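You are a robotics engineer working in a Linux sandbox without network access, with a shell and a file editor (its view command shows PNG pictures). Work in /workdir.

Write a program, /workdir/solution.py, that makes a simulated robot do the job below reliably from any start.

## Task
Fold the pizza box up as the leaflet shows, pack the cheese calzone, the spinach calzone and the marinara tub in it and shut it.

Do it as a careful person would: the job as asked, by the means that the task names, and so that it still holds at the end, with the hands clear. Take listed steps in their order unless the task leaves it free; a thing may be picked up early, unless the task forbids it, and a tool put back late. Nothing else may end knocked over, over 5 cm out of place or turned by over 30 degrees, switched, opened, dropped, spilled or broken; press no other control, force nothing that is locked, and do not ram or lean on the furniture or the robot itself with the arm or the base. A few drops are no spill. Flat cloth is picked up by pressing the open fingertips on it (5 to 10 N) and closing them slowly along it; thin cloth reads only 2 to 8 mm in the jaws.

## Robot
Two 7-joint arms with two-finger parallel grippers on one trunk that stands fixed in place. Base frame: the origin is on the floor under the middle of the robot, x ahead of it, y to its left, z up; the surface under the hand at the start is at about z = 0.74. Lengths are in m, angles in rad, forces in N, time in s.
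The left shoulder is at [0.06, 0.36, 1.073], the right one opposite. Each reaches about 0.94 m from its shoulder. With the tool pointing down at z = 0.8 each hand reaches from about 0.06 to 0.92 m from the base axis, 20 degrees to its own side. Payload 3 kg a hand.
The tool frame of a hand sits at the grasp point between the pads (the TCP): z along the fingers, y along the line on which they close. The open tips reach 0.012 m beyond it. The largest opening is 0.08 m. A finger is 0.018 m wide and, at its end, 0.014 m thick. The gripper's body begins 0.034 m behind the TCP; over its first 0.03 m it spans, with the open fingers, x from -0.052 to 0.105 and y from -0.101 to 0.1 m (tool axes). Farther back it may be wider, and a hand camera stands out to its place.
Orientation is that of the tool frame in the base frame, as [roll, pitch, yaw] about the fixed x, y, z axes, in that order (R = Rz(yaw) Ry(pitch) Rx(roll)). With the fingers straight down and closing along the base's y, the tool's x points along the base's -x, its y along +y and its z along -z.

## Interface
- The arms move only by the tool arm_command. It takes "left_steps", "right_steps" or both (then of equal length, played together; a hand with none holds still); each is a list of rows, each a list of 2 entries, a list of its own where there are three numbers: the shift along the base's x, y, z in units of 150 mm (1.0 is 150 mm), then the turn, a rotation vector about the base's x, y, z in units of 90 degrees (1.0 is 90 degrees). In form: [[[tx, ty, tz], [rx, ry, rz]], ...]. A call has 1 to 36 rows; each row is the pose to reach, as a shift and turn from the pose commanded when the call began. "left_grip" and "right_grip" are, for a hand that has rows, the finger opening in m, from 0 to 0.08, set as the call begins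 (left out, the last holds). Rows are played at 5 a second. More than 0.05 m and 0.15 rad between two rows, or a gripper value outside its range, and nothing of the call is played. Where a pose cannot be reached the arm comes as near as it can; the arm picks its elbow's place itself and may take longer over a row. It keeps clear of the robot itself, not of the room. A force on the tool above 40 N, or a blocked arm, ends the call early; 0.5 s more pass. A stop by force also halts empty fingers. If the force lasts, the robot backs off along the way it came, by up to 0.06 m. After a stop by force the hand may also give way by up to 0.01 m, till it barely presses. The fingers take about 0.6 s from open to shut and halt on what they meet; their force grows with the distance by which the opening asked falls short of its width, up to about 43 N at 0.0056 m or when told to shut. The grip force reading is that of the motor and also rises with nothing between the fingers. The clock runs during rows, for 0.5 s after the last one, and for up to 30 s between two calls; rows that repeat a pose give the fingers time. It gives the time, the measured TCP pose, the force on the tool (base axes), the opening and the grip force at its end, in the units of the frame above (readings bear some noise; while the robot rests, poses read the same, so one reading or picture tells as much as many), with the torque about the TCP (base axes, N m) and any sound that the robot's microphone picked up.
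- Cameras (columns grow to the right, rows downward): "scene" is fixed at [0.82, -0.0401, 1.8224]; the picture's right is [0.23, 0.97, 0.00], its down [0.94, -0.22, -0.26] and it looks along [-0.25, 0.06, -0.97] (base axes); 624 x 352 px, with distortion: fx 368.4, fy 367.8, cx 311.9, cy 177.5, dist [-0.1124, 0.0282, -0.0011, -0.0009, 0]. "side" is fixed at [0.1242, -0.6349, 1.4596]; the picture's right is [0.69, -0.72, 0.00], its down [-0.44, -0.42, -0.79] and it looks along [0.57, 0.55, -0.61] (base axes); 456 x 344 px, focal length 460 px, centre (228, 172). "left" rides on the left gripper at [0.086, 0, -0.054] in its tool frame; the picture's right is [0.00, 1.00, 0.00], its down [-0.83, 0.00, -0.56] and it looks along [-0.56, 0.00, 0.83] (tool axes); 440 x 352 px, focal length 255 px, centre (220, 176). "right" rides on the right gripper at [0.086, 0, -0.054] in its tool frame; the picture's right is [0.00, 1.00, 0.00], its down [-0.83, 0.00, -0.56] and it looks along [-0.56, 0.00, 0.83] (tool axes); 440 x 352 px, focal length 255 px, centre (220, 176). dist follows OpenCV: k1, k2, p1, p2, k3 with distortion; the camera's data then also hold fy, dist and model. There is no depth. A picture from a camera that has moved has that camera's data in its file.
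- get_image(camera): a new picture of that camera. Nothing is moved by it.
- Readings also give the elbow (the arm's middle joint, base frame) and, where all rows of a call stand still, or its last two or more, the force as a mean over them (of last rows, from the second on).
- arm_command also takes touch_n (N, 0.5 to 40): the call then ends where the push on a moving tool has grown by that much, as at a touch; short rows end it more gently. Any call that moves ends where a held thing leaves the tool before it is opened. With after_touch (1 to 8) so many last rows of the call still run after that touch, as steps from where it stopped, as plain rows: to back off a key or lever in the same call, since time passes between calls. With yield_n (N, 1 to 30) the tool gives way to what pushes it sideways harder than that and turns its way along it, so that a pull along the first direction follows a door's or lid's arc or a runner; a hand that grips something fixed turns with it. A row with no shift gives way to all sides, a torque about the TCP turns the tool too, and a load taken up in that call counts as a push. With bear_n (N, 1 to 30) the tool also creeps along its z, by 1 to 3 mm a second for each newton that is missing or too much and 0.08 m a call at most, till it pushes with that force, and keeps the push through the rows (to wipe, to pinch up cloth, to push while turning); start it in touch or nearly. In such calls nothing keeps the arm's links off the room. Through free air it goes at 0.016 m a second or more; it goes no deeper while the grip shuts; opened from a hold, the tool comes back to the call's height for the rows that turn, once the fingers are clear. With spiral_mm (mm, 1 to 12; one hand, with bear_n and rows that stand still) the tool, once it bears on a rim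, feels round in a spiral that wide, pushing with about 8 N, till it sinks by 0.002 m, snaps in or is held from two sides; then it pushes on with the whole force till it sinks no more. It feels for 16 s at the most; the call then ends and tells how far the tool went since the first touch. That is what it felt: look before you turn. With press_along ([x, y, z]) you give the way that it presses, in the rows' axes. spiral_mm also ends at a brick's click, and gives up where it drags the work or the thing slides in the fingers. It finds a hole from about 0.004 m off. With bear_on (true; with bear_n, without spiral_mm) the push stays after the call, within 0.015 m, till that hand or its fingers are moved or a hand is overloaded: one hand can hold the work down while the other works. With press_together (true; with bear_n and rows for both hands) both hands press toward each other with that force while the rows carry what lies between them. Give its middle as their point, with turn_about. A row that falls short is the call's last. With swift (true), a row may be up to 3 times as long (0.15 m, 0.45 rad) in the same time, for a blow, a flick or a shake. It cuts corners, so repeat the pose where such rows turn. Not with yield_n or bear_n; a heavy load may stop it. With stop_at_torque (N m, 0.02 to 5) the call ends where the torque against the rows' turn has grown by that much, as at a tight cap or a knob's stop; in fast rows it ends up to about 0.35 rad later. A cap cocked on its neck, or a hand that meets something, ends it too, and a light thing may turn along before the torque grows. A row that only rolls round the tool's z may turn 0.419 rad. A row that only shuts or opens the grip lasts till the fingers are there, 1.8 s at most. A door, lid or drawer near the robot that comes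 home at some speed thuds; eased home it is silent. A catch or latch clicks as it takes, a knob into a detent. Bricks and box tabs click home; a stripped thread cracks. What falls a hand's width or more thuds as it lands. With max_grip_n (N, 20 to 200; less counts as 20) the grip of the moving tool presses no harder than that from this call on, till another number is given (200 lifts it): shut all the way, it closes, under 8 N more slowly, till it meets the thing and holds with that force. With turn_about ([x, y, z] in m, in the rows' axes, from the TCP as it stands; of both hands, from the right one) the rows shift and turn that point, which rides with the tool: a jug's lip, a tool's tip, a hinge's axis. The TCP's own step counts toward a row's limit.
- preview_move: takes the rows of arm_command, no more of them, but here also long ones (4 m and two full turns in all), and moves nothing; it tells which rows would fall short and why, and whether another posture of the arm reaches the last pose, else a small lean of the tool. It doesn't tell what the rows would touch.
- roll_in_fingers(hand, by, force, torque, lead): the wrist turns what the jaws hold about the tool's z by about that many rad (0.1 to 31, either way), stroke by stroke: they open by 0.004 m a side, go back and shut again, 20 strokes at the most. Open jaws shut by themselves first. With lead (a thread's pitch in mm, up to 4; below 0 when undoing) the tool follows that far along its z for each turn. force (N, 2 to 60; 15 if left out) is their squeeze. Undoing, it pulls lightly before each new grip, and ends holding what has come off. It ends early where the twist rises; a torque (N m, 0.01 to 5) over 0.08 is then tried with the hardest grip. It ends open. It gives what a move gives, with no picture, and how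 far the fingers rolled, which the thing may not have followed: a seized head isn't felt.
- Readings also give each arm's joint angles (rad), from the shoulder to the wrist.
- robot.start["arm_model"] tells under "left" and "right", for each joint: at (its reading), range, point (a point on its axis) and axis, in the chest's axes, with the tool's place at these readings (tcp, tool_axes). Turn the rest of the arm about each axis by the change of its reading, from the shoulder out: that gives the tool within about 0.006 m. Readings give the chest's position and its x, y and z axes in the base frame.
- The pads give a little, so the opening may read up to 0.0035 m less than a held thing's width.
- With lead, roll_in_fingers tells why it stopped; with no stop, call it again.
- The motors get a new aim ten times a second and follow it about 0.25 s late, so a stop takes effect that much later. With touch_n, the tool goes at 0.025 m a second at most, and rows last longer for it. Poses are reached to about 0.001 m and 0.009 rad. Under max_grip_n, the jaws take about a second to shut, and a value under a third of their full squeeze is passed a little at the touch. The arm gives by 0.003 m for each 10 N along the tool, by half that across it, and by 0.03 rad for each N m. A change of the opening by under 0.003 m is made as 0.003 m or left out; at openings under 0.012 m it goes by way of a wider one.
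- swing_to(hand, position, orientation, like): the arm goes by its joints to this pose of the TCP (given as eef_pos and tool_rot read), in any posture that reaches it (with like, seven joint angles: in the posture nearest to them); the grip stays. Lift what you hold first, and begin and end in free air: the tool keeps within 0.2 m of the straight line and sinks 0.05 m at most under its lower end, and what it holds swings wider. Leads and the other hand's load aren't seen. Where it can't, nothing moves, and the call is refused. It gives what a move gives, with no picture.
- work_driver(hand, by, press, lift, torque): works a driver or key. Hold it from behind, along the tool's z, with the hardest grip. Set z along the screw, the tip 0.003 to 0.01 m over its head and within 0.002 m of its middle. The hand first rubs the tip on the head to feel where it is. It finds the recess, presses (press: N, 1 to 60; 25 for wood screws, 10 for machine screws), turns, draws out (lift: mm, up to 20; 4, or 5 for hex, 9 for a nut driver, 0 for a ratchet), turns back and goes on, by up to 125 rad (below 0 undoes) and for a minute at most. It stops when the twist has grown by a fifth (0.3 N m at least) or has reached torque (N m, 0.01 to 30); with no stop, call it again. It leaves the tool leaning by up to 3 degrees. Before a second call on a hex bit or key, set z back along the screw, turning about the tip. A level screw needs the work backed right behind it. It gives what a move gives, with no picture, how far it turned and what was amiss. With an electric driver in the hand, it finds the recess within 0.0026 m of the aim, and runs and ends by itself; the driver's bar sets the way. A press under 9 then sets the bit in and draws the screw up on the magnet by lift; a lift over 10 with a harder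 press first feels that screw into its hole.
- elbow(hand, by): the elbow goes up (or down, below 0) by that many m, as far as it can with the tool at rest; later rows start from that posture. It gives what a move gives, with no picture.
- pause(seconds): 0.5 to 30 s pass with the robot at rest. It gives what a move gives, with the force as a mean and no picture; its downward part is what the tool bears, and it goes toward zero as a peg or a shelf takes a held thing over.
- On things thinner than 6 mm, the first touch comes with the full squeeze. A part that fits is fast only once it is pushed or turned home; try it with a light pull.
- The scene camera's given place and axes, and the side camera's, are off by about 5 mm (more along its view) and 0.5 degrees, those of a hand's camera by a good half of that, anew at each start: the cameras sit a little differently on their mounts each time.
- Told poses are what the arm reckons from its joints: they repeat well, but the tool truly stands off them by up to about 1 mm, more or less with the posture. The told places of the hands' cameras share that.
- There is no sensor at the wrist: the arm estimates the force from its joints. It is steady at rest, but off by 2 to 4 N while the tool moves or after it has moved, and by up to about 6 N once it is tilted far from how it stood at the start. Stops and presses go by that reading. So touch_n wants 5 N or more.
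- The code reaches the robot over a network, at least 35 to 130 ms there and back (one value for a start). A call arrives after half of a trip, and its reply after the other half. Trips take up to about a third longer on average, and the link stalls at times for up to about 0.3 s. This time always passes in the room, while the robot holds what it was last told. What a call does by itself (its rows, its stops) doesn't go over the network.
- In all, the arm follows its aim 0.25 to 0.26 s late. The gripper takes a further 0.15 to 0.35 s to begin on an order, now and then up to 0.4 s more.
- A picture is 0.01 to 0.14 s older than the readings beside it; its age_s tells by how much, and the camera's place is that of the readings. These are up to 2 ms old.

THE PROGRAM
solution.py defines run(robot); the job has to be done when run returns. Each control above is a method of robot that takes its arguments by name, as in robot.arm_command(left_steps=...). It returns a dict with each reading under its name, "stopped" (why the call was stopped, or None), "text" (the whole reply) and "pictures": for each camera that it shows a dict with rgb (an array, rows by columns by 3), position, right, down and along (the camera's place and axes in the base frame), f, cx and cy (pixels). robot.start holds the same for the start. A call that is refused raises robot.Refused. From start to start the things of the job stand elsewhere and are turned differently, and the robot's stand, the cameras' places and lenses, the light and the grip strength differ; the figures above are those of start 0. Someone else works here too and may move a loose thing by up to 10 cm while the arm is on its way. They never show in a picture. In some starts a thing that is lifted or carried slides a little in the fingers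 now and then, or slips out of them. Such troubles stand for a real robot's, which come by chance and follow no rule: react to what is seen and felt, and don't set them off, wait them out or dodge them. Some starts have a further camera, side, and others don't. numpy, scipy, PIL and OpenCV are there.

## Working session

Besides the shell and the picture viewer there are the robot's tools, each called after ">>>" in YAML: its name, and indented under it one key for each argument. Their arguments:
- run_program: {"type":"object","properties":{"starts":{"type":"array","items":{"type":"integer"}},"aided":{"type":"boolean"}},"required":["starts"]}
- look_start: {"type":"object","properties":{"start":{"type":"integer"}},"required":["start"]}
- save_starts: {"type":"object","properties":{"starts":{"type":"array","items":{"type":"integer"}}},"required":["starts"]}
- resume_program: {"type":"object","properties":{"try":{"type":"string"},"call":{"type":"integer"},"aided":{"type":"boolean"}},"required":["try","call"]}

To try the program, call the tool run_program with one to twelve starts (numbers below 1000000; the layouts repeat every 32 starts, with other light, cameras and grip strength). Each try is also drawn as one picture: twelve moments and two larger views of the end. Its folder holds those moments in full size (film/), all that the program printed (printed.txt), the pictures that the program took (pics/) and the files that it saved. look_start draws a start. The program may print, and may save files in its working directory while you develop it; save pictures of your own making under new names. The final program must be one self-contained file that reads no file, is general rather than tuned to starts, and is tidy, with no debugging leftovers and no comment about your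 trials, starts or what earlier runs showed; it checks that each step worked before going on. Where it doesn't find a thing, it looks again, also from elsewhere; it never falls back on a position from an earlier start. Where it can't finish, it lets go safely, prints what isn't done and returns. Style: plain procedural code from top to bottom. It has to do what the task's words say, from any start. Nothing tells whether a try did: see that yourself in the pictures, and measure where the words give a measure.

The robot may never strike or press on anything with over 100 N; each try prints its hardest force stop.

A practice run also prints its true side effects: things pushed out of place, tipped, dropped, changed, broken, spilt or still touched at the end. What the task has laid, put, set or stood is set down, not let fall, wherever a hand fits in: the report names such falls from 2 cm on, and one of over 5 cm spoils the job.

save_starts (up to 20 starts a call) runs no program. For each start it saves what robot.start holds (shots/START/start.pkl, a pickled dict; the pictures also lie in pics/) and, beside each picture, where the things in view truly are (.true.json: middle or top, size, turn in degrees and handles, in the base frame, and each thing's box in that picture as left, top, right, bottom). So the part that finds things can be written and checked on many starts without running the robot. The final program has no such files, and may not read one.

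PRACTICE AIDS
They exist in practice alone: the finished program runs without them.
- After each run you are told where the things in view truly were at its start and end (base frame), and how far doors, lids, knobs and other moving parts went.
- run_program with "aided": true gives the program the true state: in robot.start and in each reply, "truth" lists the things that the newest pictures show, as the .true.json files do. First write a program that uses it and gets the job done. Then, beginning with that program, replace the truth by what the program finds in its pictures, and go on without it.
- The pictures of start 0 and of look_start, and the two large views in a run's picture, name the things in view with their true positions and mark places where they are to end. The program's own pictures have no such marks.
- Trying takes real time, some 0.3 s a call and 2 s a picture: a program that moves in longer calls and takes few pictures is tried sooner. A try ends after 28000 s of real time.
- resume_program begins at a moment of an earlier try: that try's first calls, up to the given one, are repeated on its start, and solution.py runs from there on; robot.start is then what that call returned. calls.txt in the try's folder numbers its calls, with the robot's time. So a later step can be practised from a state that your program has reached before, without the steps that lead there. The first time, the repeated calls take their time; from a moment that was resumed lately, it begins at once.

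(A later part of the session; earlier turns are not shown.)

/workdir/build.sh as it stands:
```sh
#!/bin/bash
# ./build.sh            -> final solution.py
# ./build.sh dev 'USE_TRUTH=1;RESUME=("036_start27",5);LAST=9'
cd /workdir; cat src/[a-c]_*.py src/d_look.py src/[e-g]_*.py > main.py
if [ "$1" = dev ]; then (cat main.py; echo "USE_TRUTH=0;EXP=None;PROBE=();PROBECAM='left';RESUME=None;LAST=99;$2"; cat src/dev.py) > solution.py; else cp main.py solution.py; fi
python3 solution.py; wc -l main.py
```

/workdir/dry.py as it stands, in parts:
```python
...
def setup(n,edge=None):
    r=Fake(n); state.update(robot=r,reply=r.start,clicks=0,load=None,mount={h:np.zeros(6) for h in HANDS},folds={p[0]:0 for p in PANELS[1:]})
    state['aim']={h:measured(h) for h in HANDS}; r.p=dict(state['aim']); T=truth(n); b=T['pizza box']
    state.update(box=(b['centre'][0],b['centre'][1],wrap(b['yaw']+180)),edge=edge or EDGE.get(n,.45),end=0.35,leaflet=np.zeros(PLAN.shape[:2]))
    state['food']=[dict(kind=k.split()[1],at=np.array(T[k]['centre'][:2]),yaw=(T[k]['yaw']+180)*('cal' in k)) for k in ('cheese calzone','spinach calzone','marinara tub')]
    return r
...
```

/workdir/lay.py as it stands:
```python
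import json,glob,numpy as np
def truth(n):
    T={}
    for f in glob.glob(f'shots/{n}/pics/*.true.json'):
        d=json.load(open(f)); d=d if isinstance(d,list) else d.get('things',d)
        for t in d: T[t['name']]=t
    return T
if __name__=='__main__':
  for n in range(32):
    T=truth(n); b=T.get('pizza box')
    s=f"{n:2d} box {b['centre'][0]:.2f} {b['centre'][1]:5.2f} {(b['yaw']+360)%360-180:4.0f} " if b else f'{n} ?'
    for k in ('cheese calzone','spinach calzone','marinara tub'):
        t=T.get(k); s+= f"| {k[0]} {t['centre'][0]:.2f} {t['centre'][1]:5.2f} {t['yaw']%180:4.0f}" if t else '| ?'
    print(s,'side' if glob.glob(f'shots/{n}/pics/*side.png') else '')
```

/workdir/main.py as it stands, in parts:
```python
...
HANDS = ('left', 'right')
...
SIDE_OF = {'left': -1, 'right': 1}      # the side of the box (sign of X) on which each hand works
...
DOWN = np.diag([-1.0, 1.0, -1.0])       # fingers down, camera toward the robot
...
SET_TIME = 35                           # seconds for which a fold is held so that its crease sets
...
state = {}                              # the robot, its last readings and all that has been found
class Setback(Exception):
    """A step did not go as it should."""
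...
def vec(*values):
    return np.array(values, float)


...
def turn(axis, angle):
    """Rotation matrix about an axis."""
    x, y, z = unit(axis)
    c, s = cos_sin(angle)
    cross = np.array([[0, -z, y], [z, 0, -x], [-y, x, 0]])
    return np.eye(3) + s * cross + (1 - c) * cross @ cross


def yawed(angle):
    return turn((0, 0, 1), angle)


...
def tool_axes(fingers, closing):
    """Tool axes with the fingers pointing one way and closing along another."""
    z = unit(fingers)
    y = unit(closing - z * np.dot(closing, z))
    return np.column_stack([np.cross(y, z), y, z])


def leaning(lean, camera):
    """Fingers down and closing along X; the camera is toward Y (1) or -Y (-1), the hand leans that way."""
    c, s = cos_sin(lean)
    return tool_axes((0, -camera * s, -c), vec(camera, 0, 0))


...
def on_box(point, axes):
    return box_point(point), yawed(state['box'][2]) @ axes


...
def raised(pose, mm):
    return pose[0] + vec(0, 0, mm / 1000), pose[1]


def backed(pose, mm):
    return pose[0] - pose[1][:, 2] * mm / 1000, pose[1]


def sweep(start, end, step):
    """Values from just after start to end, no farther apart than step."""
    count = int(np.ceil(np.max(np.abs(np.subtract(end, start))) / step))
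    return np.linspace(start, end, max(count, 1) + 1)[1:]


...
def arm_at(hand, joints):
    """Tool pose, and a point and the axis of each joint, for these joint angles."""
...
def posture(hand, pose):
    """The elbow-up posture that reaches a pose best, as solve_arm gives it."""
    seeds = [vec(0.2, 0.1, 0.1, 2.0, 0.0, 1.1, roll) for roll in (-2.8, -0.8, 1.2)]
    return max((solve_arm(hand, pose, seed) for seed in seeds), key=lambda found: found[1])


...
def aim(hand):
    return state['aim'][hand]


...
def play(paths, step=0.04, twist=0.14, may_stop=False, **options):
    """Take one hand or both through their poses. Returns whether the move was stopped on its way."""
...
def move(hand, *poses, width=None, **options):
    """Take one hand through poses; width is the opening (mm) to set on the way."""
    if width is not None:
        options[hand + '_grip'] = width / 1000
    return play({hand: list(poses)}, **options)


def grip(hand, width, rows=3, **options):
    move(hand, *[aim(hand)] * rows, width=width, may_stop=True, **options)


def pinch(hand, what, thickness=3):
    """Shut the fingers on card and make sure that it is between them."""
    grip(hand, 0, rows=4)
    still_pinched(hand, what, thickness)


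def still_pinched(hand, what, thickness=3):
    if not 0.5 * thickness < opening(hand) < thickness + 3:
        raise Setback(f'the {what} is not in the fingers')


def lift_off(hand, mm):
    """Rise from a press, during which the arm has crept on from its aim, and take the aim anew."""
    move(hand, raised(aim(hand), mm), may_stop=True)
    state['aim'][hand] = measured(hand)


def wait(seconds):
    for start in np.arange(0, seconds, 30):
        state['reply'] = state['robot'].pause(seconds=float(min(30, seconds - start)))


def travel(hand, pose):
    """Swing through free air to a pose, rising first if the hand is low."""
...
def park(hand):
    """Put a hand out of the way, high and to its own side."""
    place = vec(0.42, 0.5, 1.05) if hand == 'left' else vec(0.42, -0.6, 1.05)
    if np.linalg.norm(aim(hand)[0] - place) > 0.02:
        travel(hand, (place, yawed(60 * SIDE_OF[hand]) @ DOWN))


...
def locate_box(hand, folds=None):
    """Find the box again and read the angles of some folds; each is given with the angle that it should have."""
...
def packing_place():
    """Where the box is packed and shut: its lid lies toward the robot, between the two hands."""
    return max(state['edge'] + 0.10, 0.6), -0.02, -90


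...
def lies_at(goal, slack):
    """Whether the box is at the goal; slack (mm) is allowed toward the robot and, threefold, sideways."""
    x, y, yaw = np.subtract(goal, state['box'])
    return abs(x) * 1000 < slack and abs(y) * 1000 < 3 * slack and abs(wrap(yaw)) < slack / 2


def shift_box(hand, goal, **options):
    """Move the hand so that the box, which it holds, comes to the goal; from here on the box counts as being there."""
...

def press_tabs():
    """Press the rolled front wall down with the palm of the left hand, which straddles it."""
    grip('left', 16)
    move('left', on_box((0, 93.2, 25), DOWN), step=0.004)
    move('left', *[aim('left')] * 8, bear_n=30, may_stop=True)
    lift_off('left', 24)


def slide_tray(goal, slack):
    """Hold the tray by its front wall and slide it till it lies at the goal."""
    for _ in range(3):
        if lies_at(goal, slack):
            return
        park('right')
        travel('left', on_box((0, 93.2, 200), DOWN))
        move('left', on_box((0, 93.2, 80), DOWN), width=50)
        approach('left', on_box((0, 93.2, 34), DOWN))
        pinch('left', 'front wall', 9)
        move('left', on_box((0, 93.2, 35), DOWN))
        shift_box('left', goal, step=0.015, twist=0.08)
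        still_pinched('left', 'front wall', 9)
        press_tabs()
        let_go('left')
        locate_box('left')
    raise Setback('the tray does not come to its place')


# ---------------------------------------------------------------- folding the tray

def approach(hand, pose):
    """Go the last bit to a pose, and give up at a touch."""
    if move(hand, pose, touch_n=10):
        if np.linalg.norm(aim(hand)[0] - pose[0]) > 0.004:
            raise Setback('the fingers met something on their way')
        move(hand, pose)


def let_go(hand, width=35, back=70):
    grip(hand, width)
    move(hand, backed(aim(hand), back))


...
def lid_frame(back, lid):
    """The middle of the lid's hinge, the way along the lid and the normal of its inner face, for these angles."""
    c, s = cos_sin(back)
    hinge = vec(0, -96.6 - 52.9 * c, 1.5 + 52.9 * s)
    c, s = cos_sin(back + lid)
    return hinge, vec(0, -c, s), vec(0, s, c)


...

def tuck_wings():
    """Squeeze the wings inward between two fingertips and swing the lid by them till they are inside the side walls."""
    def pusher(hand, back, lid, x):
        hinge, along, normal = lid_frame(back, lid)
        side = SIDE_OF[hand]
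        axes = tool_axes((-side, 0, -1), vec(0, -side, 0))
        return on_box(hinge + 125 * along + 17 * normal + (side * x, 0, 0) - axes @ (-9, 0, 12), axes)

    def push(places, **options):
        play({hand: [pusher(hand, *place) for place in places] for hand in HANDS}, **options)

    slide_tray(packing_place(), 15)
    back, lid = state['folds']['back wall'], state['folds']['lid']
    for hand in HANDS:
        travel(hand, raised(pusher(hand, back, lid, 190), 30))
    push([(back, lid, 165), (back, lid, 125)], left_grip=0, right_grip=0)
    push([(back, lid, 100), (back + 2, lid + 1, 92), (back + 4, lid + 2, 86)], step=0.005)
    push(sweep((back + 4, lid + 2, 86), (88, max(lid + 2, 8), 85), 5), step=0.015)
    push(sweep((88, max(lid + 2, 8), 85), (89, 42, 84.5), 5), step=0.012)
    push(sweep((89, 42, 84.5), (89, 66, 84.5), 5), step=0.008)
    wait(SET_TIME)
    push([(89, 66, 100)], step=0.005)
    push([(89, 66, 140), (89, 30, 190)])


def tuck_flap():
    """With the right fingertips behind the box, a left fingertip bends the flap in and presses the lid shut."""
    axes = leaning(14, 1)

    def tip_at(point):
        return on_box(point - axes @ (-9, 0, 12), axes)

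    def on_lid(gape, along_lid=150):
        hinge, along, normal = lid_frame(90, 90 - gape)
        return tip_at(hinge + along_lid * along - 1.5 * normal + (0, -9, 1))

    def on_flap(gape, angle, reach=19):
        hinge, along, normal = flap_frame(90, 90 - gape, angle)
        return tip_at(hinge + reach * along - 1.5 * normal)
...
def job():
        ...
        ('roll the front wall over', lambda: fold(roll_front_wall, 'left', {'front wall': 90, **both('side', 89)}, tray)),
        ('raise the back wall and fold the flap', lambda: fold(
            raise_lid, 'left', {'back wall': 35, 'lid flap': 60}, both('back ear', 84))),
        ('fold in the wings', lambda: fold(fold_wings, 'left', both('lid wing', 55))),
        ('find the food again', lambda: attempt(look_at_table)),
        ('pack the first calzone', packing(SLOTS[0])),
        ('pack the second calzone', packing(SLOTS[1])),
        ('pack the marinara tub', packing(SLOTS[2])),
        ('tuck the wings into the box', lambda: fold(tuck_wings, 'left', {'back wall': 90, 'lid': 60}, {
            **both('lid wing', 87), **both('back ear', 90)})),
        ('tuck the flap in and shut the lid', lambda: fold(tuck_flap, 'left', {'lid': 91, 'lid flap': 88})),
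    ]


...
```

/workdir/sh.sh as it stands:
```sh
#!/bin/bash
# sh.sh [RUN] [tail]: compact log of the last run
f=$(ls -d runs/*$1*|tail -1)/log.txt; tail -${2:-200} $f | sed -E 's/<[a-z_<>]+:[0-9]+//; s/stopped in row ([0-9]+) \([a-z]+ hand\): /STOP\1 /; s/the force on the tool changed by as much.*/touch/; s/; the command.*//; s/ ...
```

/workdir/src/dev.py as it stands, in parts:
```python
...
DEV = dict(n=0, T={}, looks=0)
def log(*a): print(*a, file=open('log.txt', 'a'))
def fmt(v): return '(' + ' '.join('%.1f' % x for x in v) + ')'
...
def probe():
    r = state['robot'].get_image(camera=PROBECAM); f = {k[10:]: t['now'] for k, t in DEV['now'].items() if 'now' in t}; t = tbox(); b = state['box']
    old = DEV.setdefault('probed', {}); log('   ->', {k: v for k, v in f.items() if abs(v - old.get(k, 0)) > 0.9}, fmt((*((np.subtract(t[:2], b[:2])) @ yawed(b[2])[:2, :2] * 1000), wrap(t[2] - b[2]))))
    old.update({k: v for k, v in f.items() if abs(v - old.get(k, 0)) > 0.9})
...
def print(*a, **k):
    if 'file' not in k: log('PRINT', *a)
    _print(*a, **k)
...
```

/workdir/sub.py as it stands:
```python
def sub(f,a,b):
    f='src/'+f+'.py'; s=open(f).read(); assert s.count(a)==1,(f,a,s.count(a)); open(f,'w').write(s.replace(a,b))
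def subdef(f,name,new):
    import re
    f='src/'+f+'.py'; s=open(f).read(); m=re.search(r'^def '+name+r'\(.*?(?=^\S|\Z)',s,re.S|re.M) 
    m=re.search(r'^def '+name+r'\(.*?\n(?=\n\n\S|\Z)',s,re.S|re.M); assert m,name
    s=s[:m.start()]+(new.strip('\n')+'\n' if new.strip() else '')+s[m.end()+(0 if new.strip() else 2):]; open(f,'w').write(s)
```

```bash
cd /workdir; ./sh.sh
```

```text
[723] travel:258 SW L(-178.2 -267.4 158.6) F(0.3 1.1 1) op79.6/0.1
[724] travel:258 SW R(178.3 -267.5 159.2) F(1.2 1 -1.1) op79.6/0.1
[725] push:8 L(-143.7 -268.2 98.5) F(-0.3 1.6 0.5) op55.6/0 R(143.9 -269.1 98.1) F(1.6 -1.6 -1.7) op55.6/0
 cmd (27.3 0 120 18 125 56 -8)
 -> {rW: 54.8, lW: 55.8, lid flap: 60.5, rBE: 83, lBE: 83, back wall: 27.1, r side: 89.1, l side: 89.1, wall top: 89.8, inner wall: 89.4} (-5.2 -0.6 1.3)
[727] push:8 L(-124.4 -266.8 101.7) F(0.5 3.2 1.4) op55.6/0.1 R(124.8 -266.4 101.2) F(2.5 -0.6 -1.7) op55.6/0.1
 cmd (28.3 0 120 18 106 56 -8)
 -> {rW: 62.8, lW: 60.8} (-4.2 -1.5 1.3)
[729] push:8 L(-119.2 -220 183.8) F(0.3 3.1 -1.5) op55.6/0.1 R(119.4 -221 182.5) F(1.5 -2.3 -2.7) op55.6/0
 cmd (55 3 150 17 104 56 0)
 -> {rW: 68.8, lW: 66.1, lid: 2.2, rBE: 86.8, lBE: 86.8, back wall: 53.2} (-4.9 -9.6 1.3)
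[731] push:8 L(-96 -180.9 200.9) F(-1.9 3.6 0.5) op55.6/0 R(96.7 -180.8 200.4) F(2 -1.5 -1.9) op55.6/0.1
 cmd (66 4 150 22 97 56 30)
 -> {rW: 70.3, lW: 67.3, lid: 4.8, rBE: 88, lBE: 88, back wall: 67.9} (-3.8 -10.5 2.3)
[733] push:8 L(-99.6 -150.7 206.2) F(-1.9 0.7 0.4) op38.6/0.1 R(99.6 -150.8 205.8) F(1.8 -2.9 -1.2) op38.6/0
 cmd (70 4 150 31 96 39)
 -> {lid: 5.8, back wall: 74.7} (-2.8 -10.5 2.3)
[735] push:8 L(-94.8 -65.4 196.3) F(-0.8 2.4 1) op38.6/0.1 R(94.3 -65.3 195.4) F(1.6 -2 -1.5) op38.6/0.1
 cmd (90 10 147 31 91 39)
 -> {rW: 68.5, lid: 9.4, lBE: 89.6, rBE: 89.6, back wall: 90} (0.7 25.7 -0.7)
[737] push:8 L(-87.9 -39 180.1) F(-4.2 1.6 4) op38.9/1.2 R(87.7 -39.2 179.4) F(4.5 -1.5 1.8) op38.9/0.9
 cmd (90 22 144 30 83 39)
 -> {lid: 18.7} (-0 43.7 0.3)
[739] push:8 L(-85 -24.6 159.9) F(-2.8 1.4 -0.1) op44.9/0.8 R(85.6 -24.2 159.7) F(3.2 -2.2 1.5) op44.9/0.5
 cmd (90 32 140 30 83 45)
 -> {lid: 30.2} (-0.1 44.7 0.3)
[741] push:8 L(-83 -13.2 143.2) F(-3.6 1.8 2.9) op54.2/0.9 R(82.9 -13.9 142.1) F(2.9 -1.7 0.1) op54/0.4
 cmd (90 41 140 30 83 54)
 -> {lW: 66.1, lid: 39.7} (-0.2 48.7 0.3)
[743] push:8 L(-81.6 -8.1 136.6) F(-5.3 -4.6 19.3) op63/0.1 R(83.3 -8 134.9) F(8 -8.5 14.9) op62.6/0.1
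 cmd (90 48 140 30 83 63)
 -> {lW: 64.5, rW: 65.5, lid: 41, lBE: 91.7, rBE: 91.4, wall top: 87.9, inner wall: 91.3} (0.6 53.7 0.3)
[745] push:8 L(-81.7 -5.8 129.6) F(-1.3 0.4 2.5) op73.9/0 R(82.9 -5.6 128) F(2.2 -0.8 -1.4) op73.7/0.1 STOP3 the force on the tool passed its limit at 40 N 
Traceback (most recent call last):
 File "solution.py", line 1640, in run
 if EXP: exec(open(/workdir/ + EXP).read(), globals())
 ~~~~^^^^^^^^^^^^^^^^^^^^^^^^^^^^^^^^^^^^^^^^^^^
 File "<string>", line 21, in <module>
 File "<string>", line 8, in push
 File "solution.py", line 214, in play
 raise Setback(reply[stopped])
<run_path>.Setback: STOP3 the force on the tool passed its limit at 40 N 
```

```bash
cd /workdir
cat > exp1.py <<'E'
def pusher(hand, back, lid, s, x, roll, clear=22):
    hinge, along, normal = lid_frame(back, lid)
    side = SIDE_OF[hand]
    axes = turn((-1, 0, 0), roll) @ yawed(12 * side) @ tool_axes((-side, 0, 0), vec(0, side, 0))
    return on_box(hinge + s * along - clear * normal + (side * x, 0, 0) - axes @ (0, 0, -34), axes)
def push(*places, **options):
    play({hand: [pusher(hand, *place) for place in places] for hand in HANDS}, left_grip=0, right_grip=0, **options)
    log('    cmd', fmt(places[-1])); probe()
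E
cat > t2.py <<'E'
exec(open('dry.py').read().split("if __name__")[0])
r=setup(27,.45); state['box']=(0.59,-0.025,-90)
exec(open('exp1.py').read().split("def push(")[0])
for hand in HANDS:
    for pl in [(25,0,150,190,0,40),(25,0,150,125,0),(60,3,150,125,-25),(88,8,150,125,-25),(88,8,150,100,-25),(90,35,130,100,-5),(90,66,110,100,15),(90,66,110,170,15)]:
        p=pusher(hand,*pl); q,room=posture(hand,p); pts=arm_at(hand,q)[1]; print(hand,pl,np.round(p[0],3),np.round(q,2),round(room,2),'elbow',np.round(pts[3],2),'wrist',np.round(pts[5],2))
print(np.round(r.start['arm_model']['left']['range'],2).tolist())
E
python3 t2.py
```

```text
left (25, 0, 150, 190, 0, 40) [0.29 0.13 0.79] [ 0.05  0.67  0.04  2.63  1.45  1.52 -0.15] 0.41 elbow [0.32 0.34 1.27] wrist [0.34 0.33 0.88]
left (25, 0, 150, 125, 0) [0.29 0.07 0.81] [ 0.1   0.62  0.18  2.61  1.62  1.47 -0.09] 0.42 elbow [0.31 0.32 1.28] wrist [0.34 0.27 0.89]
left (60, 3, 150, 125, -25) [0.37 0.07 0.91] [ 0.12  0.25  0.16  2.62  1.61  1.43 -0.16] 0.42 elbow [0.22 0.33 1.36] wrist [0.39 0.27 1.01]
left (88, 8, 150, 125, -25) [0.48 0.07 0.94] [0.07 0.33 0.14 2.34 1.53 1.44 0.04] 0.69 elbow [0.24 0.33 1.34] wrist [0.48 0.27 1.04]
left (88, 8, 150, 100, -25) [0.48 0.04 0.94] [0.1  0.35 0.18 2.32 1.57 1.41 0.05] 0.71 elbow [0.24 0.33 1.34] wrist [0.48 0.25 1.04]
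left (90, 35, 130, 100, -5) [0.54 0.04 0.91] [0.08 0.58 0.16 2.07 1.52 1.48 0.41] 0.97 elbow [0.3  0.33 1.29] wrist [0.54 0.25 0.99]
left (90, 66, 110, 100, 15) [0.58 0.04 0.86] [0.06 0.81 0.15 1.87 1.51 1.54 0.73] 0.92 elbow [0.34 0.33 1.23] wrist [0.58 0.26 0.93]
left (90, 66, 110, 170, 15) [0.58 0.11 0.86] [0.01 0.79 0.07 1.9  1.44 1.64 0.71] 0.94 elbow [0.34 0.35 1.24] wrist [0.58 0.33 0.93]
right (25, 0, 150, 190, 0, 40) [ 0.29 -0.18  0.79] [-0.02  0.67 -0.04  2.63  1.3   1.56 -0.16] 0.41 elbow [ 0.32 -0.37  1.27] wrist [ 0.34 -0.38  0.88]
right (25, 0, 150, 125, 0) [ 0.29 -0.12  0.81] [ 0.08  0.61  0.06  2.64  1.49  1.53 -0.11] 0.39 elbow [ 0.31 -0.34  1.29] wrist [ 0.35 -0.32  0.89]
right (60, 3, 150, 125, -25) [ 0.37 -0.12  0.91] [ 0.14  0.23 -0.    2.65  1.49  1.5  -0.17] 0.39 elbow [ 0.21 -0.34  1.36] wrist [ 0.39 -0.32  1.01]
right (88, 8, 150, 125, -25) [ 0.48 -0.12  0.94] [0.02 0.32 0.07 2.37 1.44 1.51 0.03] 0.67 elbow [ 0.24 -0.35  1.35] wrist [ 0.48 -0.32  1.04]
right (88, 8, 150, 100, -25) [ 0.48 -0.09  0.94] [0.05 0.32 0.11 2.36 1.48 1.48 0.04] 0.68 elbow [ 0.24 -0.34  1.35] wrist [ 0.48 -0.29  1.04]
right (90, 35, 130, 100, -5) [ 0.54 -0.09  0.91] [0.03 0.56 0.1  2.1  1.45 1.55 0.4 ] 0.94 elbow [ 0.3  -0.34  1.3 ] wrist [ 0.55 -0.3   0.99]
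right (90, 66, 110, 100, 15) [ 0.58 -0.09  0.86] [0.02 0.79 0.09 1.9  1.46 1.61 0.72] 0.94 elbow [ 0.34 -0.35  1.24] wrist [ 0.58 -0.31  0.93]
right (90, 66, 110, 170, 15) [ 0.58 -0.16  0.86] [-0.04  0.78  0.01  1.91  1.38  1.72  0.7 ] 0.94 elbow [ 0.34 -0.37  1.24] wrist [ 0.58 -0.38  0.93]
[[-2.86, 2.86], [-1.73, 1.73], [-2.86, 2.86], [0.1, 3.04], [-2.86, 2.86], [-0.58, 3.12], [-3.65, 2.08]]
```

```bash
cd /workdir; cat >> exp1.py <<'E'
back, lid = state['folds']['back wall'], state['folds']['lid']
for hand in HANDS:
    travel(hand, raised(pusher(hand, back, lid, 150, 190, 0, 28), 120))
push((back, lid, 150, 190, 0, 28), (back, lid, 150, 145, 0, 28))
push((back, lid, 150, 118, 0, 28), step=0.01)
push(*sweep((back, lid, 150, 118, 0, 28), (60, 3, 150, 114, -20, 16), 5), step=0.015)
push(*sweep((60, 3, 150, 114, -20, 16), (86, 7, 148, 108, -8, 19), 5), step=0.015)
push(*sweep((86, 7, 148, 108, -8, 19), (90, 18, 140, 100, 2, 22), 5), step=0.012)
push(*sweep((90, 18, 140, 100, 2, 22), (90, 36, 125, 100, 14, 22), 5), step=0.012)
push(*sweep((90, 36, 125, 100, 14, 22), (90, 54, 112, 100, 24, 22), 5), step=0.008)
push(*sweep((90, 54, 112, 100, 24, 22), (90, 66, 112, 112, 15, 20), 5), step=0.008)
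wait(35)
push((90, 66, 112, 112, 15, 35), (90, 52, 112, 120, 15, 35), step=0.01)
push((90, 52, 112, 190, 15, 35))
E
./build.sh dev 'RESUME=["045_start27",14];EXP="exp1.py";LAST=0;PROBECAM="scene"'
```

```text
1563 main.py
```

>>> resume_program:
  try: "045_start27"
  call: 722
  aided: true

```text
start 27: the program ran to its end; ended at 1575 s after 24 calls; force stops 0; side effects: none; picture: runs/051_start27/film.png
truly, at the start (base frame, m): pizza box middle [0.569, -0.17, 0.741], turned -179.0 degrees; cheese calzone middle [0.502, 0.194, 0.753], turned 73.0 degrees; pizza box inside top [0.569, -0.172, 0.743], turned -179.0 degrees; spinach calzone middle [0.688, 0.154, 0.753], turned 103.0 degrees; marinara tub middle [0.771, 0.033, 0.754], turned 139.0 degrees; pizza box right side middle [0.451, -0.172, 0.741], turned to -0.0 degrees (shut 90.0, open 0.0); pizza box right back ear middle [0.452, -0.294, 0.741], turned to 0.0 degrees (shut 90.0, open 0.0); pizza box back wall middle [0.571, -0.293, 0.741], turned to -0.0 degrees (shut 90.0, open 0.0); pizza box right front ear middle [0.45, -0.049, 0.741], turned to -0.0 degrees (shut 90.0, open 0.0); pizza box front wall middle [0.568, -0.047, 0.741], turned to -0.0 degrees (shut 90.0, open 0.0); pizza box left side middle [0.687, -0.169, 0.741], turned to 0.0 degrees (shut 90.0, open 0.0); pizza box left back ear middle [0.689, -0.291, 0.741], turned to 0.0 degrees (shut 90.0, open 0.0); pizza box lid middle [0.572, -0.411, 0.741], turned to 0.0 degrees (shut 90.0, open 0.0); pizza box right lid wing middle [0.464, -0.416, 0.741], turned to 0.0 degrees (shut 90.0, open 0.0); pizza box wall top middle [0.567, -0.017, 0.741], turned to -0.0 degrees (shut 90.0, open 0.0); pizza box inner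 wall middle [0.567, 0.012, 0.741], turned to -0.0 degrees (shut 90.0, open 0.0)
truly, at the end (base frame, m): pizza box middle [0.729, -0.041, 0.741], turned 90.0 degrees; cheese calzone middle [0.515, 0.286, 0.753], turned 71.0 degrees; pizza box inside top [0.728, -0.041, 0.743], turned 90.0 degrees; spinach calzone middle [0.764, -0.085, 0.756], turned -4.0 degrees; marinara tub middle [0.789, -0.044, 0.757], turned 143.0 degrees; pizza box left lid wing middle [0.514, -0.138, 0.832], turned to 65.7 degrees (shut 90.0, open 0.0); pizza box right lid wing middle [0.513, 0.053, 0.832], turned to 67.6 degrees (shut 90.0, open 0.0); pizza box left back ear middle [0.633, -0.104, 0.768], turned to 83.6 degrees (shut 90.0, open 0.0); pizza box lid middle [0.507, -0.042, 0.813], turned to 0.0 degrees (shut 90.0, open 0.0); pizza box right back ear middle [0.633, 0.021, 0.768], turned to 83.6 degrees (shut 90.0, open 0.0); pizza box lid flap middle [0.428, -0.043, 0.881], turned to 60.5 degrees (shut 90.0, open 0.0); pizza box back wall middle [0.61, -0.042, 0.755], turned to 29.7 degrees (shut 90.0, open 0.0); pizza box right side middle [0.729, 0.051, 0.768], turned to 89.1 degrees (shut 90.0, open 0.0); pizza box left side middle [0.73, -0.133, 0.768], turned to 89.1 degrees (shut 90.0, open 0.0); pizza box wall top middle [0.823, -0.041, 0.795], turned to 89.6 degrees (shut 90.0, open 0.0); pizza box inner wall middle [0.819, -0.041, 0.768], turned to 89.6 degrees (shut 90.0, open 0.0)
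truly, parts that move: pizza box right side turns from 90 (shut) to 0 (open) degrees: -0 at the start, -0 to 89.1 on the way, 89.1 at the end; pizza box right back ear turns from 90 (shut) to 0 (open) degrees: 0 at the start, 0 to 89.3 on the way, 83.6 at the end; pizza box back wall turns from 90 (shut) to 0 (open) degrees: -0 at the start, -0 to 85.3 on the way, 29.7 at the end; pizza box right front ear turns from 90 (shut) to 0 (open) degrees: -0 at the start, -0 to -0 on the way, -0 at the end; pizza box front wall turns from 90 (shut) to 0 (open) degrees: -0 at the start, -0 to -0 on the way, -0 at the end; pizza box left side turns from 90 (shut) to 0 (open) degrees: 0 at the start, 0 to 89.1 on the way, 89.1 at the end; pizza box left back ear turns from 90 (shut) to 0 (open) degrees: 0 at the start, 0 to 89.3 on the way, 83.6 at the end; pizza box lid turns from 90 (shut) to 0 (open) degrees: 0 at the start, -0.4 to 10.1 on the way, 0 at the end
solution.py:1640: UserWarning: Gimbal lock detected. Setting third angle to zero since it is not possible to uniquely determine all angles.
  if EXP: exec(open('/workdir/' + EXP).read(), globals())
```

```bash
cd /workdir; ./sh.sh
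```

```text
[723] travel:258 SW L(-155.7 -296.5 189.7) F(1.2 2.1 0.6) op79.6/0.1
[724] travel:258 SW R(156.6 -296.9 189.4) F(2.2 1.9 -2.5) op79.6/0.1
[725] push:7 L(-112.6 -296.7 69.3) F(0.1 2.7 -0.7) op0/24.9 R(112.1 -297.1 69.9) F(2.7 0.3 -3.7) op0/25
 cmd (27.3 0 150 145 0 28)
 -> {rW: 54.8, lW: 55.8, lid flap: 60.5, rBE: 83, lBE: 83, back wall: 27.1, r side: 89.1, l side: 89.1, inner wall: 89.4, wall top: 89.8} (-5.2 -0.6 1.3)
[727] push:7 L(-85.6 -297.8 69.3) F(1.5 4.7 -0.7) op0/24.5 R(85 -296.7 69.5) F(4.3 1.1 -3.4) op0/25.4
 cmd (27.3 0 150 118 0 28)
 -> {rW: 66.2, lW: 64.5} (-4.2 -0.5 1.3)
[729] push:7 L(-81.9 -212.6 171.2) F(0.2 1.6 -1.5) op0/24.8 R(81.1 -211.7 171.2) F(2.3 -0.6 -3.8) op0/25
 cmd (60 3 150 114 -20 16)
 -> {rW: 78, lW: 73.9, lid: 1.7, rBE: 86.6, lBE: 86.6, back wall: 51.6} (-3.8 -10.5 1.3)
[731] push:7 L(-76.3 -119.1 201.9) F(-1 1.8 -2.2) op0/25 R(75.4 -118.4 202.2) F(5.1 -1.8 -0.5) op0/25.1
 cmd (86 7 148 108 -8 19)
 -> {rW: 89.2, lW: 84, lid: 4, rBE: 88.2, lBE: 88.2, back wall: 71} (-2 19.6 1.3)
[733] push:7 L(-69.4 -81.8 194.4) F(-1.6 2.8 -0.7) op0/24.9 R(67.9 -80.8 195.1) F(4.8 -0.1 -2.9) op0/25.1
 cmd (90 18 140 100 2 22)
 -> {rW: 102.3, lW: 97.7, lid: 7.2, rBE: 89.3, lBE: 89.3, back wall: 85.3} (-2.3 26.6 1.3)
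[735] push:7 L(-68 -48 170.3) F(-1.5 1.7 0.1) op0/25 R(67.7 -47.9 169.7) F(4.8 1.1 -1.7) op0/25.3
 cmd (90 36 125 100 14 22)
 -> {back wall: 81.2} (-1.8 114.7 1.3)
[737] push:7 L(-68.3 -25 140.6) F(-2.5 1.3 1.2) op0/24.8 R(67 -25.4 140.6) F(3.4 1 -1.4) op0/24.9
 cmd (90 54 112 100 24 22)
 -> {rW: 97.4, lW: 93.6, lid: 10.1, back wall: 77.8} (-1.9 116.7 0.3)
[739] push:7 L(-79.9 -9.2 119.5) F(-0 0.9 0.2) op0/25.1 R(79.4 -9.5 120.4) F(2.3 0.9 -2.4) op0/25
 cmd (90 66 112 112 15 20)
 -> {lW: 73.6, rW: 75.8, lid: 6.4, back wall: 79.4} (-1.2 122.7 0.3)
[743] push:7 L(-87.5 -37.4 152.8) F(1.2 2.3 -2.2) op0/24.9 R(86.9 -36.8 152.5) F(2 1.9 -4) op0/25.1
 cmd (90 52 112 120 15 35)
 -> {lW: 65.9, rW: 67.8, lid: 4.1, rBE: 87.8, lBE: 87.8, back wall: 65.8} (-1.3 124.7 0.3)
[745] push:7 L(-157.4 -37.3 153) F(3 1.6 0.3) op0/25 R(157.2 -36.9 152.9) F(1 1.3 -2.6) op0/24.3
 cmd (90 52 112 190 15 35)
 -> {lBE: 83.6, lid: 0, rBE: 83.6, back wall: 29.7} (2.7 127.9 2.3)
```

```bash
cd /workdir
cat > exp1.py <<'E'
def pusher(hand, back, lid, s, x, clear=22, phi=20):
    hinge, along, normal = lid_frame(back, lid)
    side = SIDE_OF[hand]
    axes = turn((-1, 0, 0), back + lid - 90 - phi) @ yawed(12 * side) @ tool_axes((-side, 0, 0), vec(0, side, 0))
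    return on_box(hinge + s * along - clear * normal + (side * x, 0, 0) - axes @ (0, 0, -34), axes)
def push(*places, **options):
    play({hand: [pusher(hand, *place) for place in places] for hand in HANDS}, left_grip=0, right_grip=0, **options)
    log('    cmd', fmt(places[-1])); probe(); log('   z', DEV['T']['pizza box']['centre'][2])
back, lid = state['folds']['back wall'], state['folds']['lid']
for hand in HANDS:
    travel(hand, raised(pusher(hand, back, lid, 135, 190, 28), 120))
push((back, lid, 135, 190, 28), (back, lid, 135, 145, 28))
push((back, lid, 135, 126, 28), (back, lid, 135, 122, 16), (back, lid, 135, 103, 22), step=0.008)
push(*sweep((back, lid, 135, 103), (60, 4, 132, 103), 5), step=0.015)
push(*sweep((60, 4, 132, 103), (86, 9, 126, 103), 5), step=0.015)
push(*sweep((86, 9, 126, 103), (90, 20, 120, 103), 5), step=0.012)
push(*sweep((90, 20, 120, 103), (90, 38, 120, 103), 5), step=0.012)
push(*sweep((90, 38, 120, 103), (90, 54, 120, 103), 5), step=0.008)
push((90, 56, 120, 116, 20, 24), *sweep((90, 56, 120, 116, 20, 24), (90, 66, 120, 116, 20, 45), 5), step=0.008)
wait(35)
push((90, 66, 120, 116, 35, 45), (90, 50, 120, 120, 35, 35), step=0.01)
push((90, 50, 120, 190, 35, 35))
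E
./build.sh dev 'RESUME=["045_start27",14];EXP="exp1.py";LAST=0;PROBECAM="scene"'
```

```text
1563 main.py
```

>>> resume_program:
  try: "045_start27"
  call: 722
  aided: true

```text
start 27: the program ran to its end; ended at 1577 s after 24 calls; force stops 0; side effects: none; picture: runs/052_start27/film.png
truly, at the start (base frame, m): pizza box middle [0.569, -0.17, 0.741], turned -179.0 degrees; cheese calzone middle [0.502, 0.194, 0.753], turned 73.0 degrees; pizza box inside top [0.569, -0.172, 0.743], turned -179.0 degrees; spinach calzone middle [0.688, 0.154, 0.753], turned 103.0 degrees; marinara tub middle [0.771, 0.033, 0.754], turned 139.0 degrees; pizza box right side middle [0.451, -0.172, 0.741], turned to -0.0 degrees (shut 90.0, open 0.0); pizza box right back ear middle [0.452, -0.294, 0.741], turned to 0.0 degrees (shut 90.0, open 0.0); pizza box back wall middle [0.571, -0.293, 0.741], turned to -0.0 degrees (shut 90.0, open 0.0); pizza box right front ear middle [0.45, -0.049, 0.741], turned to -0.0 degrees (shut 90.0, open 0.0); pizza box front wall middle [0.568, -0.047, 0.741], turned to -0.0 degrees (shut 90.0, open 0.0); pizza box left side middle [0.687, -0.169, 0.741], turned to 0.0 degrees (shut 90.0, open 0.0); pizza box left back ear middle [0.689, -0.291, 0.741], turned to 0.0 degrees (shut 90.0, open 0.0); pizza box lid middle [0.572, -0.411, 0.741], turned to 0.0 degrees (shut 90.0, open 0.0); pizza box right lid wing middle [0.464, -0.416, 0.741], turned to 0.0 degrees (shut 90.0, open 0.0); pizza box wall top middle [0.567, -0.017, 0.741], turned to -0.0 degrees (shut 90.0, open 0.0); pizza box inner wall middle [0.567, 0.012, 0.741], turned to -0.0 degrees (shut 90.0, open 0.0)
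truly, at the end (base frame, m): pizza box middle [0.62, -0.036, 0.741], turned 91.0 degrees; cheese calzone middle [0.515, 0.286, 0.753], turned 71.0 degrees; pizza box inside top [0.618, -0.036, 0.743], turned 91.0 degrees; spinach calzone middle [0.594, -0.076, 0.756], turned 1.0 degrees; marinara tub middle [0.671, -0.04, 0.757], turned 140.0 degrees; pizza box right lid wing middle [0.614, 0.052, 0.827], turned to 87.2 degrees (shut 90.0, open 0.0); pizza box left lid wing middle [0.617, -0.124, 0.827], turned to 87.2 degrees (shut 90.0, open 0.0); pizza box right side middle [0.619, 0.056, 0.768], turned to 89.1 degrees (shut 90.0, open 0.0); pizza box left side middle [0.621, -0.128, 0.768], turned to 89.1 degrees (shut 90.0, open 0.0); pizza box left back ear middle [0.528, -0.1, 0.768], turned to 90.0 degrees (shut 90.0, open 0.0); pizza box lid middle [0.602, -0.036, 0.843], turned to 57.7 degrees (shut 90.0, open 0.0); pizza box right back ear middle [0.526, 0.025, 0.768], turned to 90.0 degrees (shut 90.0, open 0.0); pizza box back wall middle [0.524, -0.037, 0.768], turned to 90.4 degrees (shut 90.0, open 0.0); pizza box lid flap middle [0.699, -0.035, 0.881], turned to 60.5 degrees (shut 90.0, open 0.0); pizza box wall top middle [0.714, -0.035, 0.795], turned to 89.7 degrees (shut 90.0, open 0.0); pizza box inner wall middle [0.71, -0.035, 0.768], turned to 89.5 degrees (shut 90.0, open 0.0)
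truly, parts that move: pizza box right side turns from 90 (shut) to 0 (open) degrees: -0 at the start, -0 to 89.1 on the way, 89.1 at the end; pizza box right back ear turns from 90 (shut) to 0 (open) degrees: 0 at the start, 0 to 90 on the way, 90 at the end; pizza box back wall turns from 90 (shut) to 0 (open) degrees: -0 at the start, -0 to 90.5 on the way, 90.4 at the end; pizza box right front ear turns from 90 (shut) to 0 (open) degrees: -0 at the start, -0 to -0 on the way, -0 at the end; pizza box front wall turns from 90 (shut) to 0 (open) degrees: -0 at the start, -0 to -0 on the way, -0 at the end; pizza box left side turns from 90 (shut) to 0 (open) degrees: 0 at the start, 0 to 89.1 on the way, 89.1 at the end; pizza box left back ear turns from 90 (shut) to 0 (open) degrees: 0 at the start, 0 to 90 on the way, 90 at the end; pizza box lid turns from 90 (shut) to 0 (open) degrees: 0 at the start, -0.2 to 57.8 on the way, 57.7 at the end
```

```bash
cd /workdir; ./sh.sh
```

```text
[723] travel:258 SW L(-156.5 -277.5 175.7) F(1.1 2.2 0.2) op79.6/0.1
[724] travel:258 SW R(156.9 -277.7 176.1) F(1.2 1.9 -2.4) op79.6/0
[725] push:7 L(-111.8 -277.7 56) F(0 1.9 0.3) op0/25 R(111.8 -277.4 55.2) F(3.2 0.3 -2.7) op0/25.2
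 cmd (27.3 0 135 145 28)
 -> {rW: 54.8, lW: 55.8, lid flap: 60.5, rBE: 83, lBE: 83, back wall: 27.1, r side: 89.1, l side: 89.1, inner wall: 89.4, wall top: 89.8} (-5.2 -0.6 1.3)
 z 0.741
[727] push:7 L(-71.9 -274.4 61.1) F(-6.2 1 -1) op0/24.4 R(71.8 -274.3 60.4) F(8.9 0.2 -2) op0/25.5
 cmd (27.3 0 135 103 22)
 -> {rW: 86.1, lW: 88.2} (-4.3 0.5 1.3)
 z 0.741
[729] push:7 L(-70.2 -205.2 151.6) F(0.2 2.4 -2) op0/24.5 R(70.5 -204.9 150.8) F(3.2 0.8 -3.2) op0/24.8
 cmd (60 4 132 103)
 -> {rW: 89.1, lW: 91.1, lid: 4.4, rBE: 87.2, lBE: 87.2, back wall: 57.6} (-1.6 7.6 1.3)
 z 0.742
[731] push:7 L(-70.5 -118.3 180.3) F(0.4 1.5 1.5) op0/25.3 R(70.2 -117.8 179.7) F(2.6 -1 -1.7) op0/24.9
 cmd (86 9 126 103)
 -> {lid: 10.3, lBE: 88.9, rBE: 88.9, back wall: 80.8} (0.2 12.7 1.3)
 z 0.741
[733] push:7 L(-69.9 -83.4 174.9) F(-1 1.3 2) op0/24.9 R(70.6 -83.4 174.3) F(2.8 0.8 -2.8) op0/25.2
 cmd (90 20 120 103)
 -> {lW: 92.1, lid: 12.7, lBE: 90, rBE: 90, back wall: 90.5} (1.2 13.7 1.3)
 z 0.741
[735] push:7 L(-70.5 -46.5 165.1) F(-1.6 1.6 2) op0/25.3 R(70 -46.8 164.7) F(3.9 0.5 -1.8) op0/24.9
 cmd (90 38 120 103)
 -> {rW: 88, lid: 31.3} (2.2 14.7 1.3)
 z 0.741
[737] push:7 L(-70.3 -17.6 146.6) F(0.9 2.2 0.3) op0/24.9 R(70.5 -18.4 146.1) F(4.8 0.5 -0.1) op0/24.8
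 cmd (90 54 120 103)
 -> {lid: 49.2} (3.2 13.8 2.3)
 z 0.741
[739] push:7 L(-82.6 -1.6 124) F(1.2 1.5 0.4) op0/25.5 R(83 -1.1 123.5) F(2.1 0.5 -3.1) op0/25.2
 cmd (90 66 120 116 20 45)
 -> {lW: 87.2, lid: 57.8} (2.1 18.7 3.3)
 z 0.741
[743] push:7 L(-86.5 -33.7 160.7) F(3.3 3.2 1.7) op0/25.2 R(86.2 -33.7 160) F(2.6 1.1 -3.7) op0/24.8
 cmd (90 50 120 120 35 35)
 -> {} (2.1 18.7 3.3)
 z 0.741
[745] push:7 L(-156.8 -34.1 159.9) F(0.3 2.4 2) op0/24.9 R(156.6 -33.9 160) F(1.1 0.2 -3.6) op0/24.3
 cmd (90 50 120 190 35 35)
 -> {} (2.1 18.7 3.3)
 z 0.741
```

```bash
cd /workdir
cat > /tmp/e.py <<'E'
from sub import *
subdef('f_fold','tuck_wings','''
def tuck_wings():
    """With shut fingers behind the lid, squeeze the wings in between the palms and swing them into the tray."""
    def carrier(hand, back, lid, reach, x=101, behind=22):
        hinge, along, normal = lid_frame(back, lid)
        side = SIDE_OF[hand]
        axes = turn((-1, 0, 0), back + lid - 110) @ yawed(12 * side) @ tool_axes((-side, 0, 0), vec(0, side, 0))
        return backed(on_box(hinge + reach * along - behind * normal + (side * x, 0, 0), axes), -34)

    def swing(places, **options):
        play({hand: [carrier(hand, *place) for place in places] for hand in HANDS}, **options)

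    slide_tray(packing_place(), 25)
    start = state['folds']['back wall'], state['folds']['lid'], 145
    for hand in HANDS:
        travel(hand, raised(carrier(hand, *start, 190, 28), 120))
    swing([(*start, 190, 28), (*start, 145, 28)], left_grip=0, right_grip=0)
    swing([(*start, 126, 28), (*start, 122, 16), start], step=0.008)
    upright = 86, max(start[1], 10), 139         # the hands slip a little toward the hinge, which keeps the tray down
    swing(sweep(start, upright, 5), step=0.015)
    swing([*sweep(upright, (90, upright[1] + 10, 135), 5), *sweep((90, upright[1] + 10, 135), (90, 60, 135), 5)], step=0.01)
    wait(SET_TIME)
    swing([(90, 60, 135, 125), (90, 52, 135, 190)], step=0.02)
''')
subdef('f_fold','press_tabs','''
def press_tabs(x):
    """Press the rolled front wall down with the palm of the left hand, which straddles it."""
    grip('left', 16)
    move('left', on_box((x, 93.2, 25), DOWN), step=0.004)
    move('left', *[aim('left')] * 8, bear_n=30, may_stop=True)
    lift_off('left', 24)
''')
subdef('f_fold','slide_tray','''
def slide_tray(goal, slack):
    """Hold the tray by its front wall, beside the tub's place, and slide it till it lies at the goal."""
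    x = -50
    for _ in range(3):
        if lies_at(goal, slack):
            return
        park('right')
        travel('left', on_box((x, 93.2, 200), DOWN))
        move('left', on_box((x, 93.2, 80), DOWN), width=50)
        approach('left', on_box((x, 93.2, 34), DOWN))
        pinch('left', 'front wall', 9)
        move('left', on_box((x, 93.2, 35), DOWN))
        shift_box('left', goal, step=0.015, twist=0.08)
        still_pinched('left', 'front wall', 9)
        press_tabs(x)
        let_go('left')
        locate_box('left')
    raise Setback('the tray does not come to its place')
''')
sub('f_fold',"    press_tabs()\n    move('right', on_box((-10, -130","    press_tabs(0)\n    move('right', on_box((-10, -130")
E
PYTHONPATH=. python3 /tmp/e.py; cat src/c_table.py | sed -n 1,137p; python3 - <<'E'
import json,glob
from lay import truth
for n in range(32):
    T=truth(n); k=[k for k in T if 'leaf' in k or 'instr' in k]
    print(n,[(T[x]['centre'],T[x].get('size'),T[x].get('yaw')) for x in k] if k else list(T)[:0])
E
```

```text
# ---------------------------------------------------------------- seeing the table and the food

CELL = 0.002
PLAN = np.dstack(np.meshgrid(np.arange(0.3, 1.06, CELL), np.arange(-0.56, 0.62, CELL), indexing='ij'))
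FOOD = {'calzone': dict(count=2, half_length=0.029, radius=0.023, grasp_z=0.0165, width=46.0, force=2.5),
        'tub': dict(count=1, half_length=0.0, radius=0.027, grasp_z=0.024, width=53.5, force=2.5)}


def plan_view(picture, height):
    """The picture laid out on a level plane above the table, white-balanced, and the cells that it shows."""
    pixels = project(picture, np.dstack([PLAN, np.full(PLAN.shape[:2], TABLE_Z + height)]))
    colour, seen = sample(picture['rgb'], pixels) + 4, sample(picture['free'], pixels) > 0.99
    tint = colour[seen] / colour[seen].mean(axis=1, keepdims=True)
    greyest = np.ptp(tint, axis=1) <= np.percentile(np.ptp(tint, axis=1), 50)
    return colour / np.median(tint[greyest], axis=0), seen


def on_table(margin=0.0):
    return (PLAN[..., 0] > state['edge'] + margin) & (PLAN[..., 1] < state['end'] - margin)


def table_borders(picture):
    """The x of the table's near edge and the y of its left end, from a picture taken above its left part."""
    colour, seen = plan_view(picture, 0)
    grey = seen & (np.ptp(colour, axis=2) < 0.2 * colour.mean(axis=2))
    table = grey & (colour.min(axis=2) < 1.5 * np.percentile(colour.min(axis=2)[grey], 40))
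    beyond = seen & ~grey

    def border(table, beyond, places):
        depth = 8
        outer, inner = (cv2.blur(mask.astype(np.float32), (1, depth), anchor=(0, anchor))
                        for mask, anchor in ((beyond, depth - 1), (table, 0)))
        crossing = outer * inner
        row = np.argmax(crossing.sum(axis=1))
        columns = crossing[row] > 0.5
        if columns.sum() < 70:
            return None
        return places[row - depth] + (places[1] - places[0]) * (
            np.median(beyond[row - depth:row + depth, columns].sum(axis=0)) - 0.5)

    edge = border(table, beyond, PLAN[:, 0, 0])
    end = border(table.T[::-1], (seen & ~table).T[::-1] & (PLAN[0, ::-1, 1:] > picture['place'][1]), PLAN[0, ::-1, 1])
    return edge, PLAN[..., 1][table].max() if end is None else end


def find_calzones(picture, height):
    """Golden-brown patches of the right size. The yaw runs along one, with its straight side to the left."""
    colour, seen = plan_view(picture, height)
    red, green, blue = np.moveaxis(colour, 2, 0)
    golden = seen & on_table(0.004) & (red - blue > 0.22 * (red + blue)) & (green - blue > 0.25 * (red - blue))
    golden = cv2.morphologyEx(golden.astype(np.uint8), cv2.MORPH_CLOSE, np.ones((3, 3), np.uint8))
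    golden = cv2.morphologyEx(golden, cv2.MORPH_OPEN, np.ones((3, 3), np.uint8))
    count, labels = cv2.connectedComponents(golden)
    rim = cv2.dilate((~seen).astype(np.uint8), np.ones((5, 5), np.uint8)) > 0
    found = []
    for label in range(1, count):
        cells = PLAN[labels == label]
        if not 2000e-6 < len(cells) * CELL ** 2 < 6000e-6 or rim[labels == label].any():
            continue
        middle = cells.mean(axis=0)
        along = np.linalg.svd(cells - middle, full_matrices=False)[2][0]
        axes = np.array([along, (-along[1], along[0])])
        local = (cells - middle) @ axes.T
        low, high = np.percentile(local, (0.5, 99.5), axis=0)
        if 0.08 < high[0] - low[0] < 0.13:
            way = along * np.sign(np.mean(local[:, 0] ** 2 * local[:, 1]))
            found.append(dict(kind='calzone', at=middle + (low + high) / 2 @ axes,
                              yaw=np.degrees(np.arctan2(way[1], way[0]))))
    return found


def find_tub(picture, height):
    """A white disc of the lid's size, ringed by a darker ground or by the tub's own red wall."""
    colour, seen = plan_view(picture, height)
    pale = cv2.GaussianBlur(colour.min(axis=2), (0, 0), 0.7)
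    red = (colour[..., 0] > 1.5 * colour[..., 1:].max(axis=2)) & (colour[..., 1] < 1.35 * colour[..., 2])

    def ring(image, radius):
        shifts = [np.round(vec(*cos_sin(angle)) * radius / CELL).astype(int) for angle in range(0, 360, 15)]
        return np.array([np.roll(image, shift, axis=(0, 1)) for shift in shifts])

    inside, outside = ring(pale, 0.0235), ring(pale, 0.0305)
    score = np.clip((inside - outside) / (0.4 * inside), 0, 1).mean(axis=0)
    score += np.minimum(ring(red & seen, 0.0305).mean(axis=0), 0.3)
    score *= ring(seen, 0.0305).all(axis=0) & on_table(0.01) & (inside.min(axis=0) > 0.7 * inside.max(axis=0))
    best = np.unravel_index(np.argmax(score), score.shape)
    if score[best] < 0.6:
        return []
    near = (np.linalg.norm(PLAN - PLAN[best], axis=2) < 0.01) * np.clip(score - 0.8 * score[best], 0, None)
    return [dict(kind='tub', at=np.tensordot(near, PLAN, 2) / near.sum(), yaw=0.0)]


def find_food(picture):
    found = find_calzones(picture, 0.012) + find_tub(picture, 0.029)
    for item in found:
        item['range'] = np.linalg.norm(item['at'] - picture['place'][:2])
    return found


def cells_of(points):
    """The plan's columns and rows at these points."""
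    return np.round((points[..., 1::-1] - PLAN[0, 0, ::-1]) / CELL).astype(np.int32)


def value_at(plan, points):
    cells = cells_of(points)
    return plan[np.clip(cells[..., 1], 0, plan.shape[0] - 1), np.clip(cells[..., 0], 0, plan.shape[1] - 1)]


def grown(plan, margin):
    size = 2 * round(margin / CELL) + 1
    return cv2.dilate(plan.astype(np.float32), cv2.getStructuringElement(cv2.MORPH_ELLIPSE, (size, size)))


def box_heights(box):
    """A plan of how high the box would stand over the table at this place."""
    heights = np.zeros(PLAN.shape[:2], np.float32)
    slabs = box_slabs({'x': box[0] * 1000, 'y': box[1] * 1000, 'yaw': box[2], **state['folds']})
    for slab in sorted(slabs, key=lambda corners: corners[:, 2].max()):
        cv2.fillConvexPoly(heights, cv2.convexHull(cells_of(slab)), slab[:, 2].max() - TABLE_Z)
    return heights


def leaflet_heights(pictures):
    """A plan of how high the leaflet stands: a broad white thing beyond the blank, leaning away from its foot."""
    blank = grown(box_heights(state['box']), 0.008) > 0
    white = np.zeros(PLAN.shape[:2], bool)
    for picture in pictures:
        colour, seen = plan_view(picture, 0)
        pale, ground = colour.min(axis=2), seen & on_table(0.01) & ~blank
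        patch = (ground & (pale > 1.5 * np.percentile(pale[ground], 35))).astype(np.uint8)
        patch = cv2.morphologyEx(patch, cv2.MORPH_CLOSE, np.ones((3, 3), np.uint8))
        white |= cv2.erode(patch, np.ones((4, 45), np.uint8), borderValue=0) > 0
    white = cv2.dilate(white.astype(np.uint8), np.ones((6, 45), np.uint8)) > 0
    return np.cumsum(np.maximum.accumulate(white, axis=0), axis=0) * CELL * np.tan(np.radians(60))

0 []
1 []
2 []
3 []
4 []
5 []
6 [([0.893, -0.18, 0.873], [0.42, 0.193, 0.265], -89.0)]
7 []
8 []
9 []
10 []
11 []
12 []
13 []
14 []
15 []
16 []
17 []
18 []
19 []
20 []
21 []
22 []
23 [([0.928, -0.287, 0.873], [0.42, 0.193, 0.265], -79.0)]
24 []
25 []
26 []
27 []
28 []
29 []
30 []
31 []
```

```bash
cd /workdir; cat > /tmp/e.py <<'E'
from sub import *
sub('f_fold',"""    axes = leaning(14, 1)

    def tip_at(point):
        return on_box(point - axes @ (-9, 0, 12), axes)""","""    axes = leaning(-14, -1)

    def tip_at(point):
        return on_box(point - axes @ (9, 0, 12), axes)""")
sub('g_run',"{'back wall': 90, 'lid': 60}","{'back wall': 90, 'lid': 58}")
E
PYTHONPATH=. python3 /tmp/e.py; ./build.sh dev 'RESUME=["045_start27",14];LAST=15;PROBECAM="scene";PROBE=("swing","tuck_flap")'
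```

```text
1563 main.py
```

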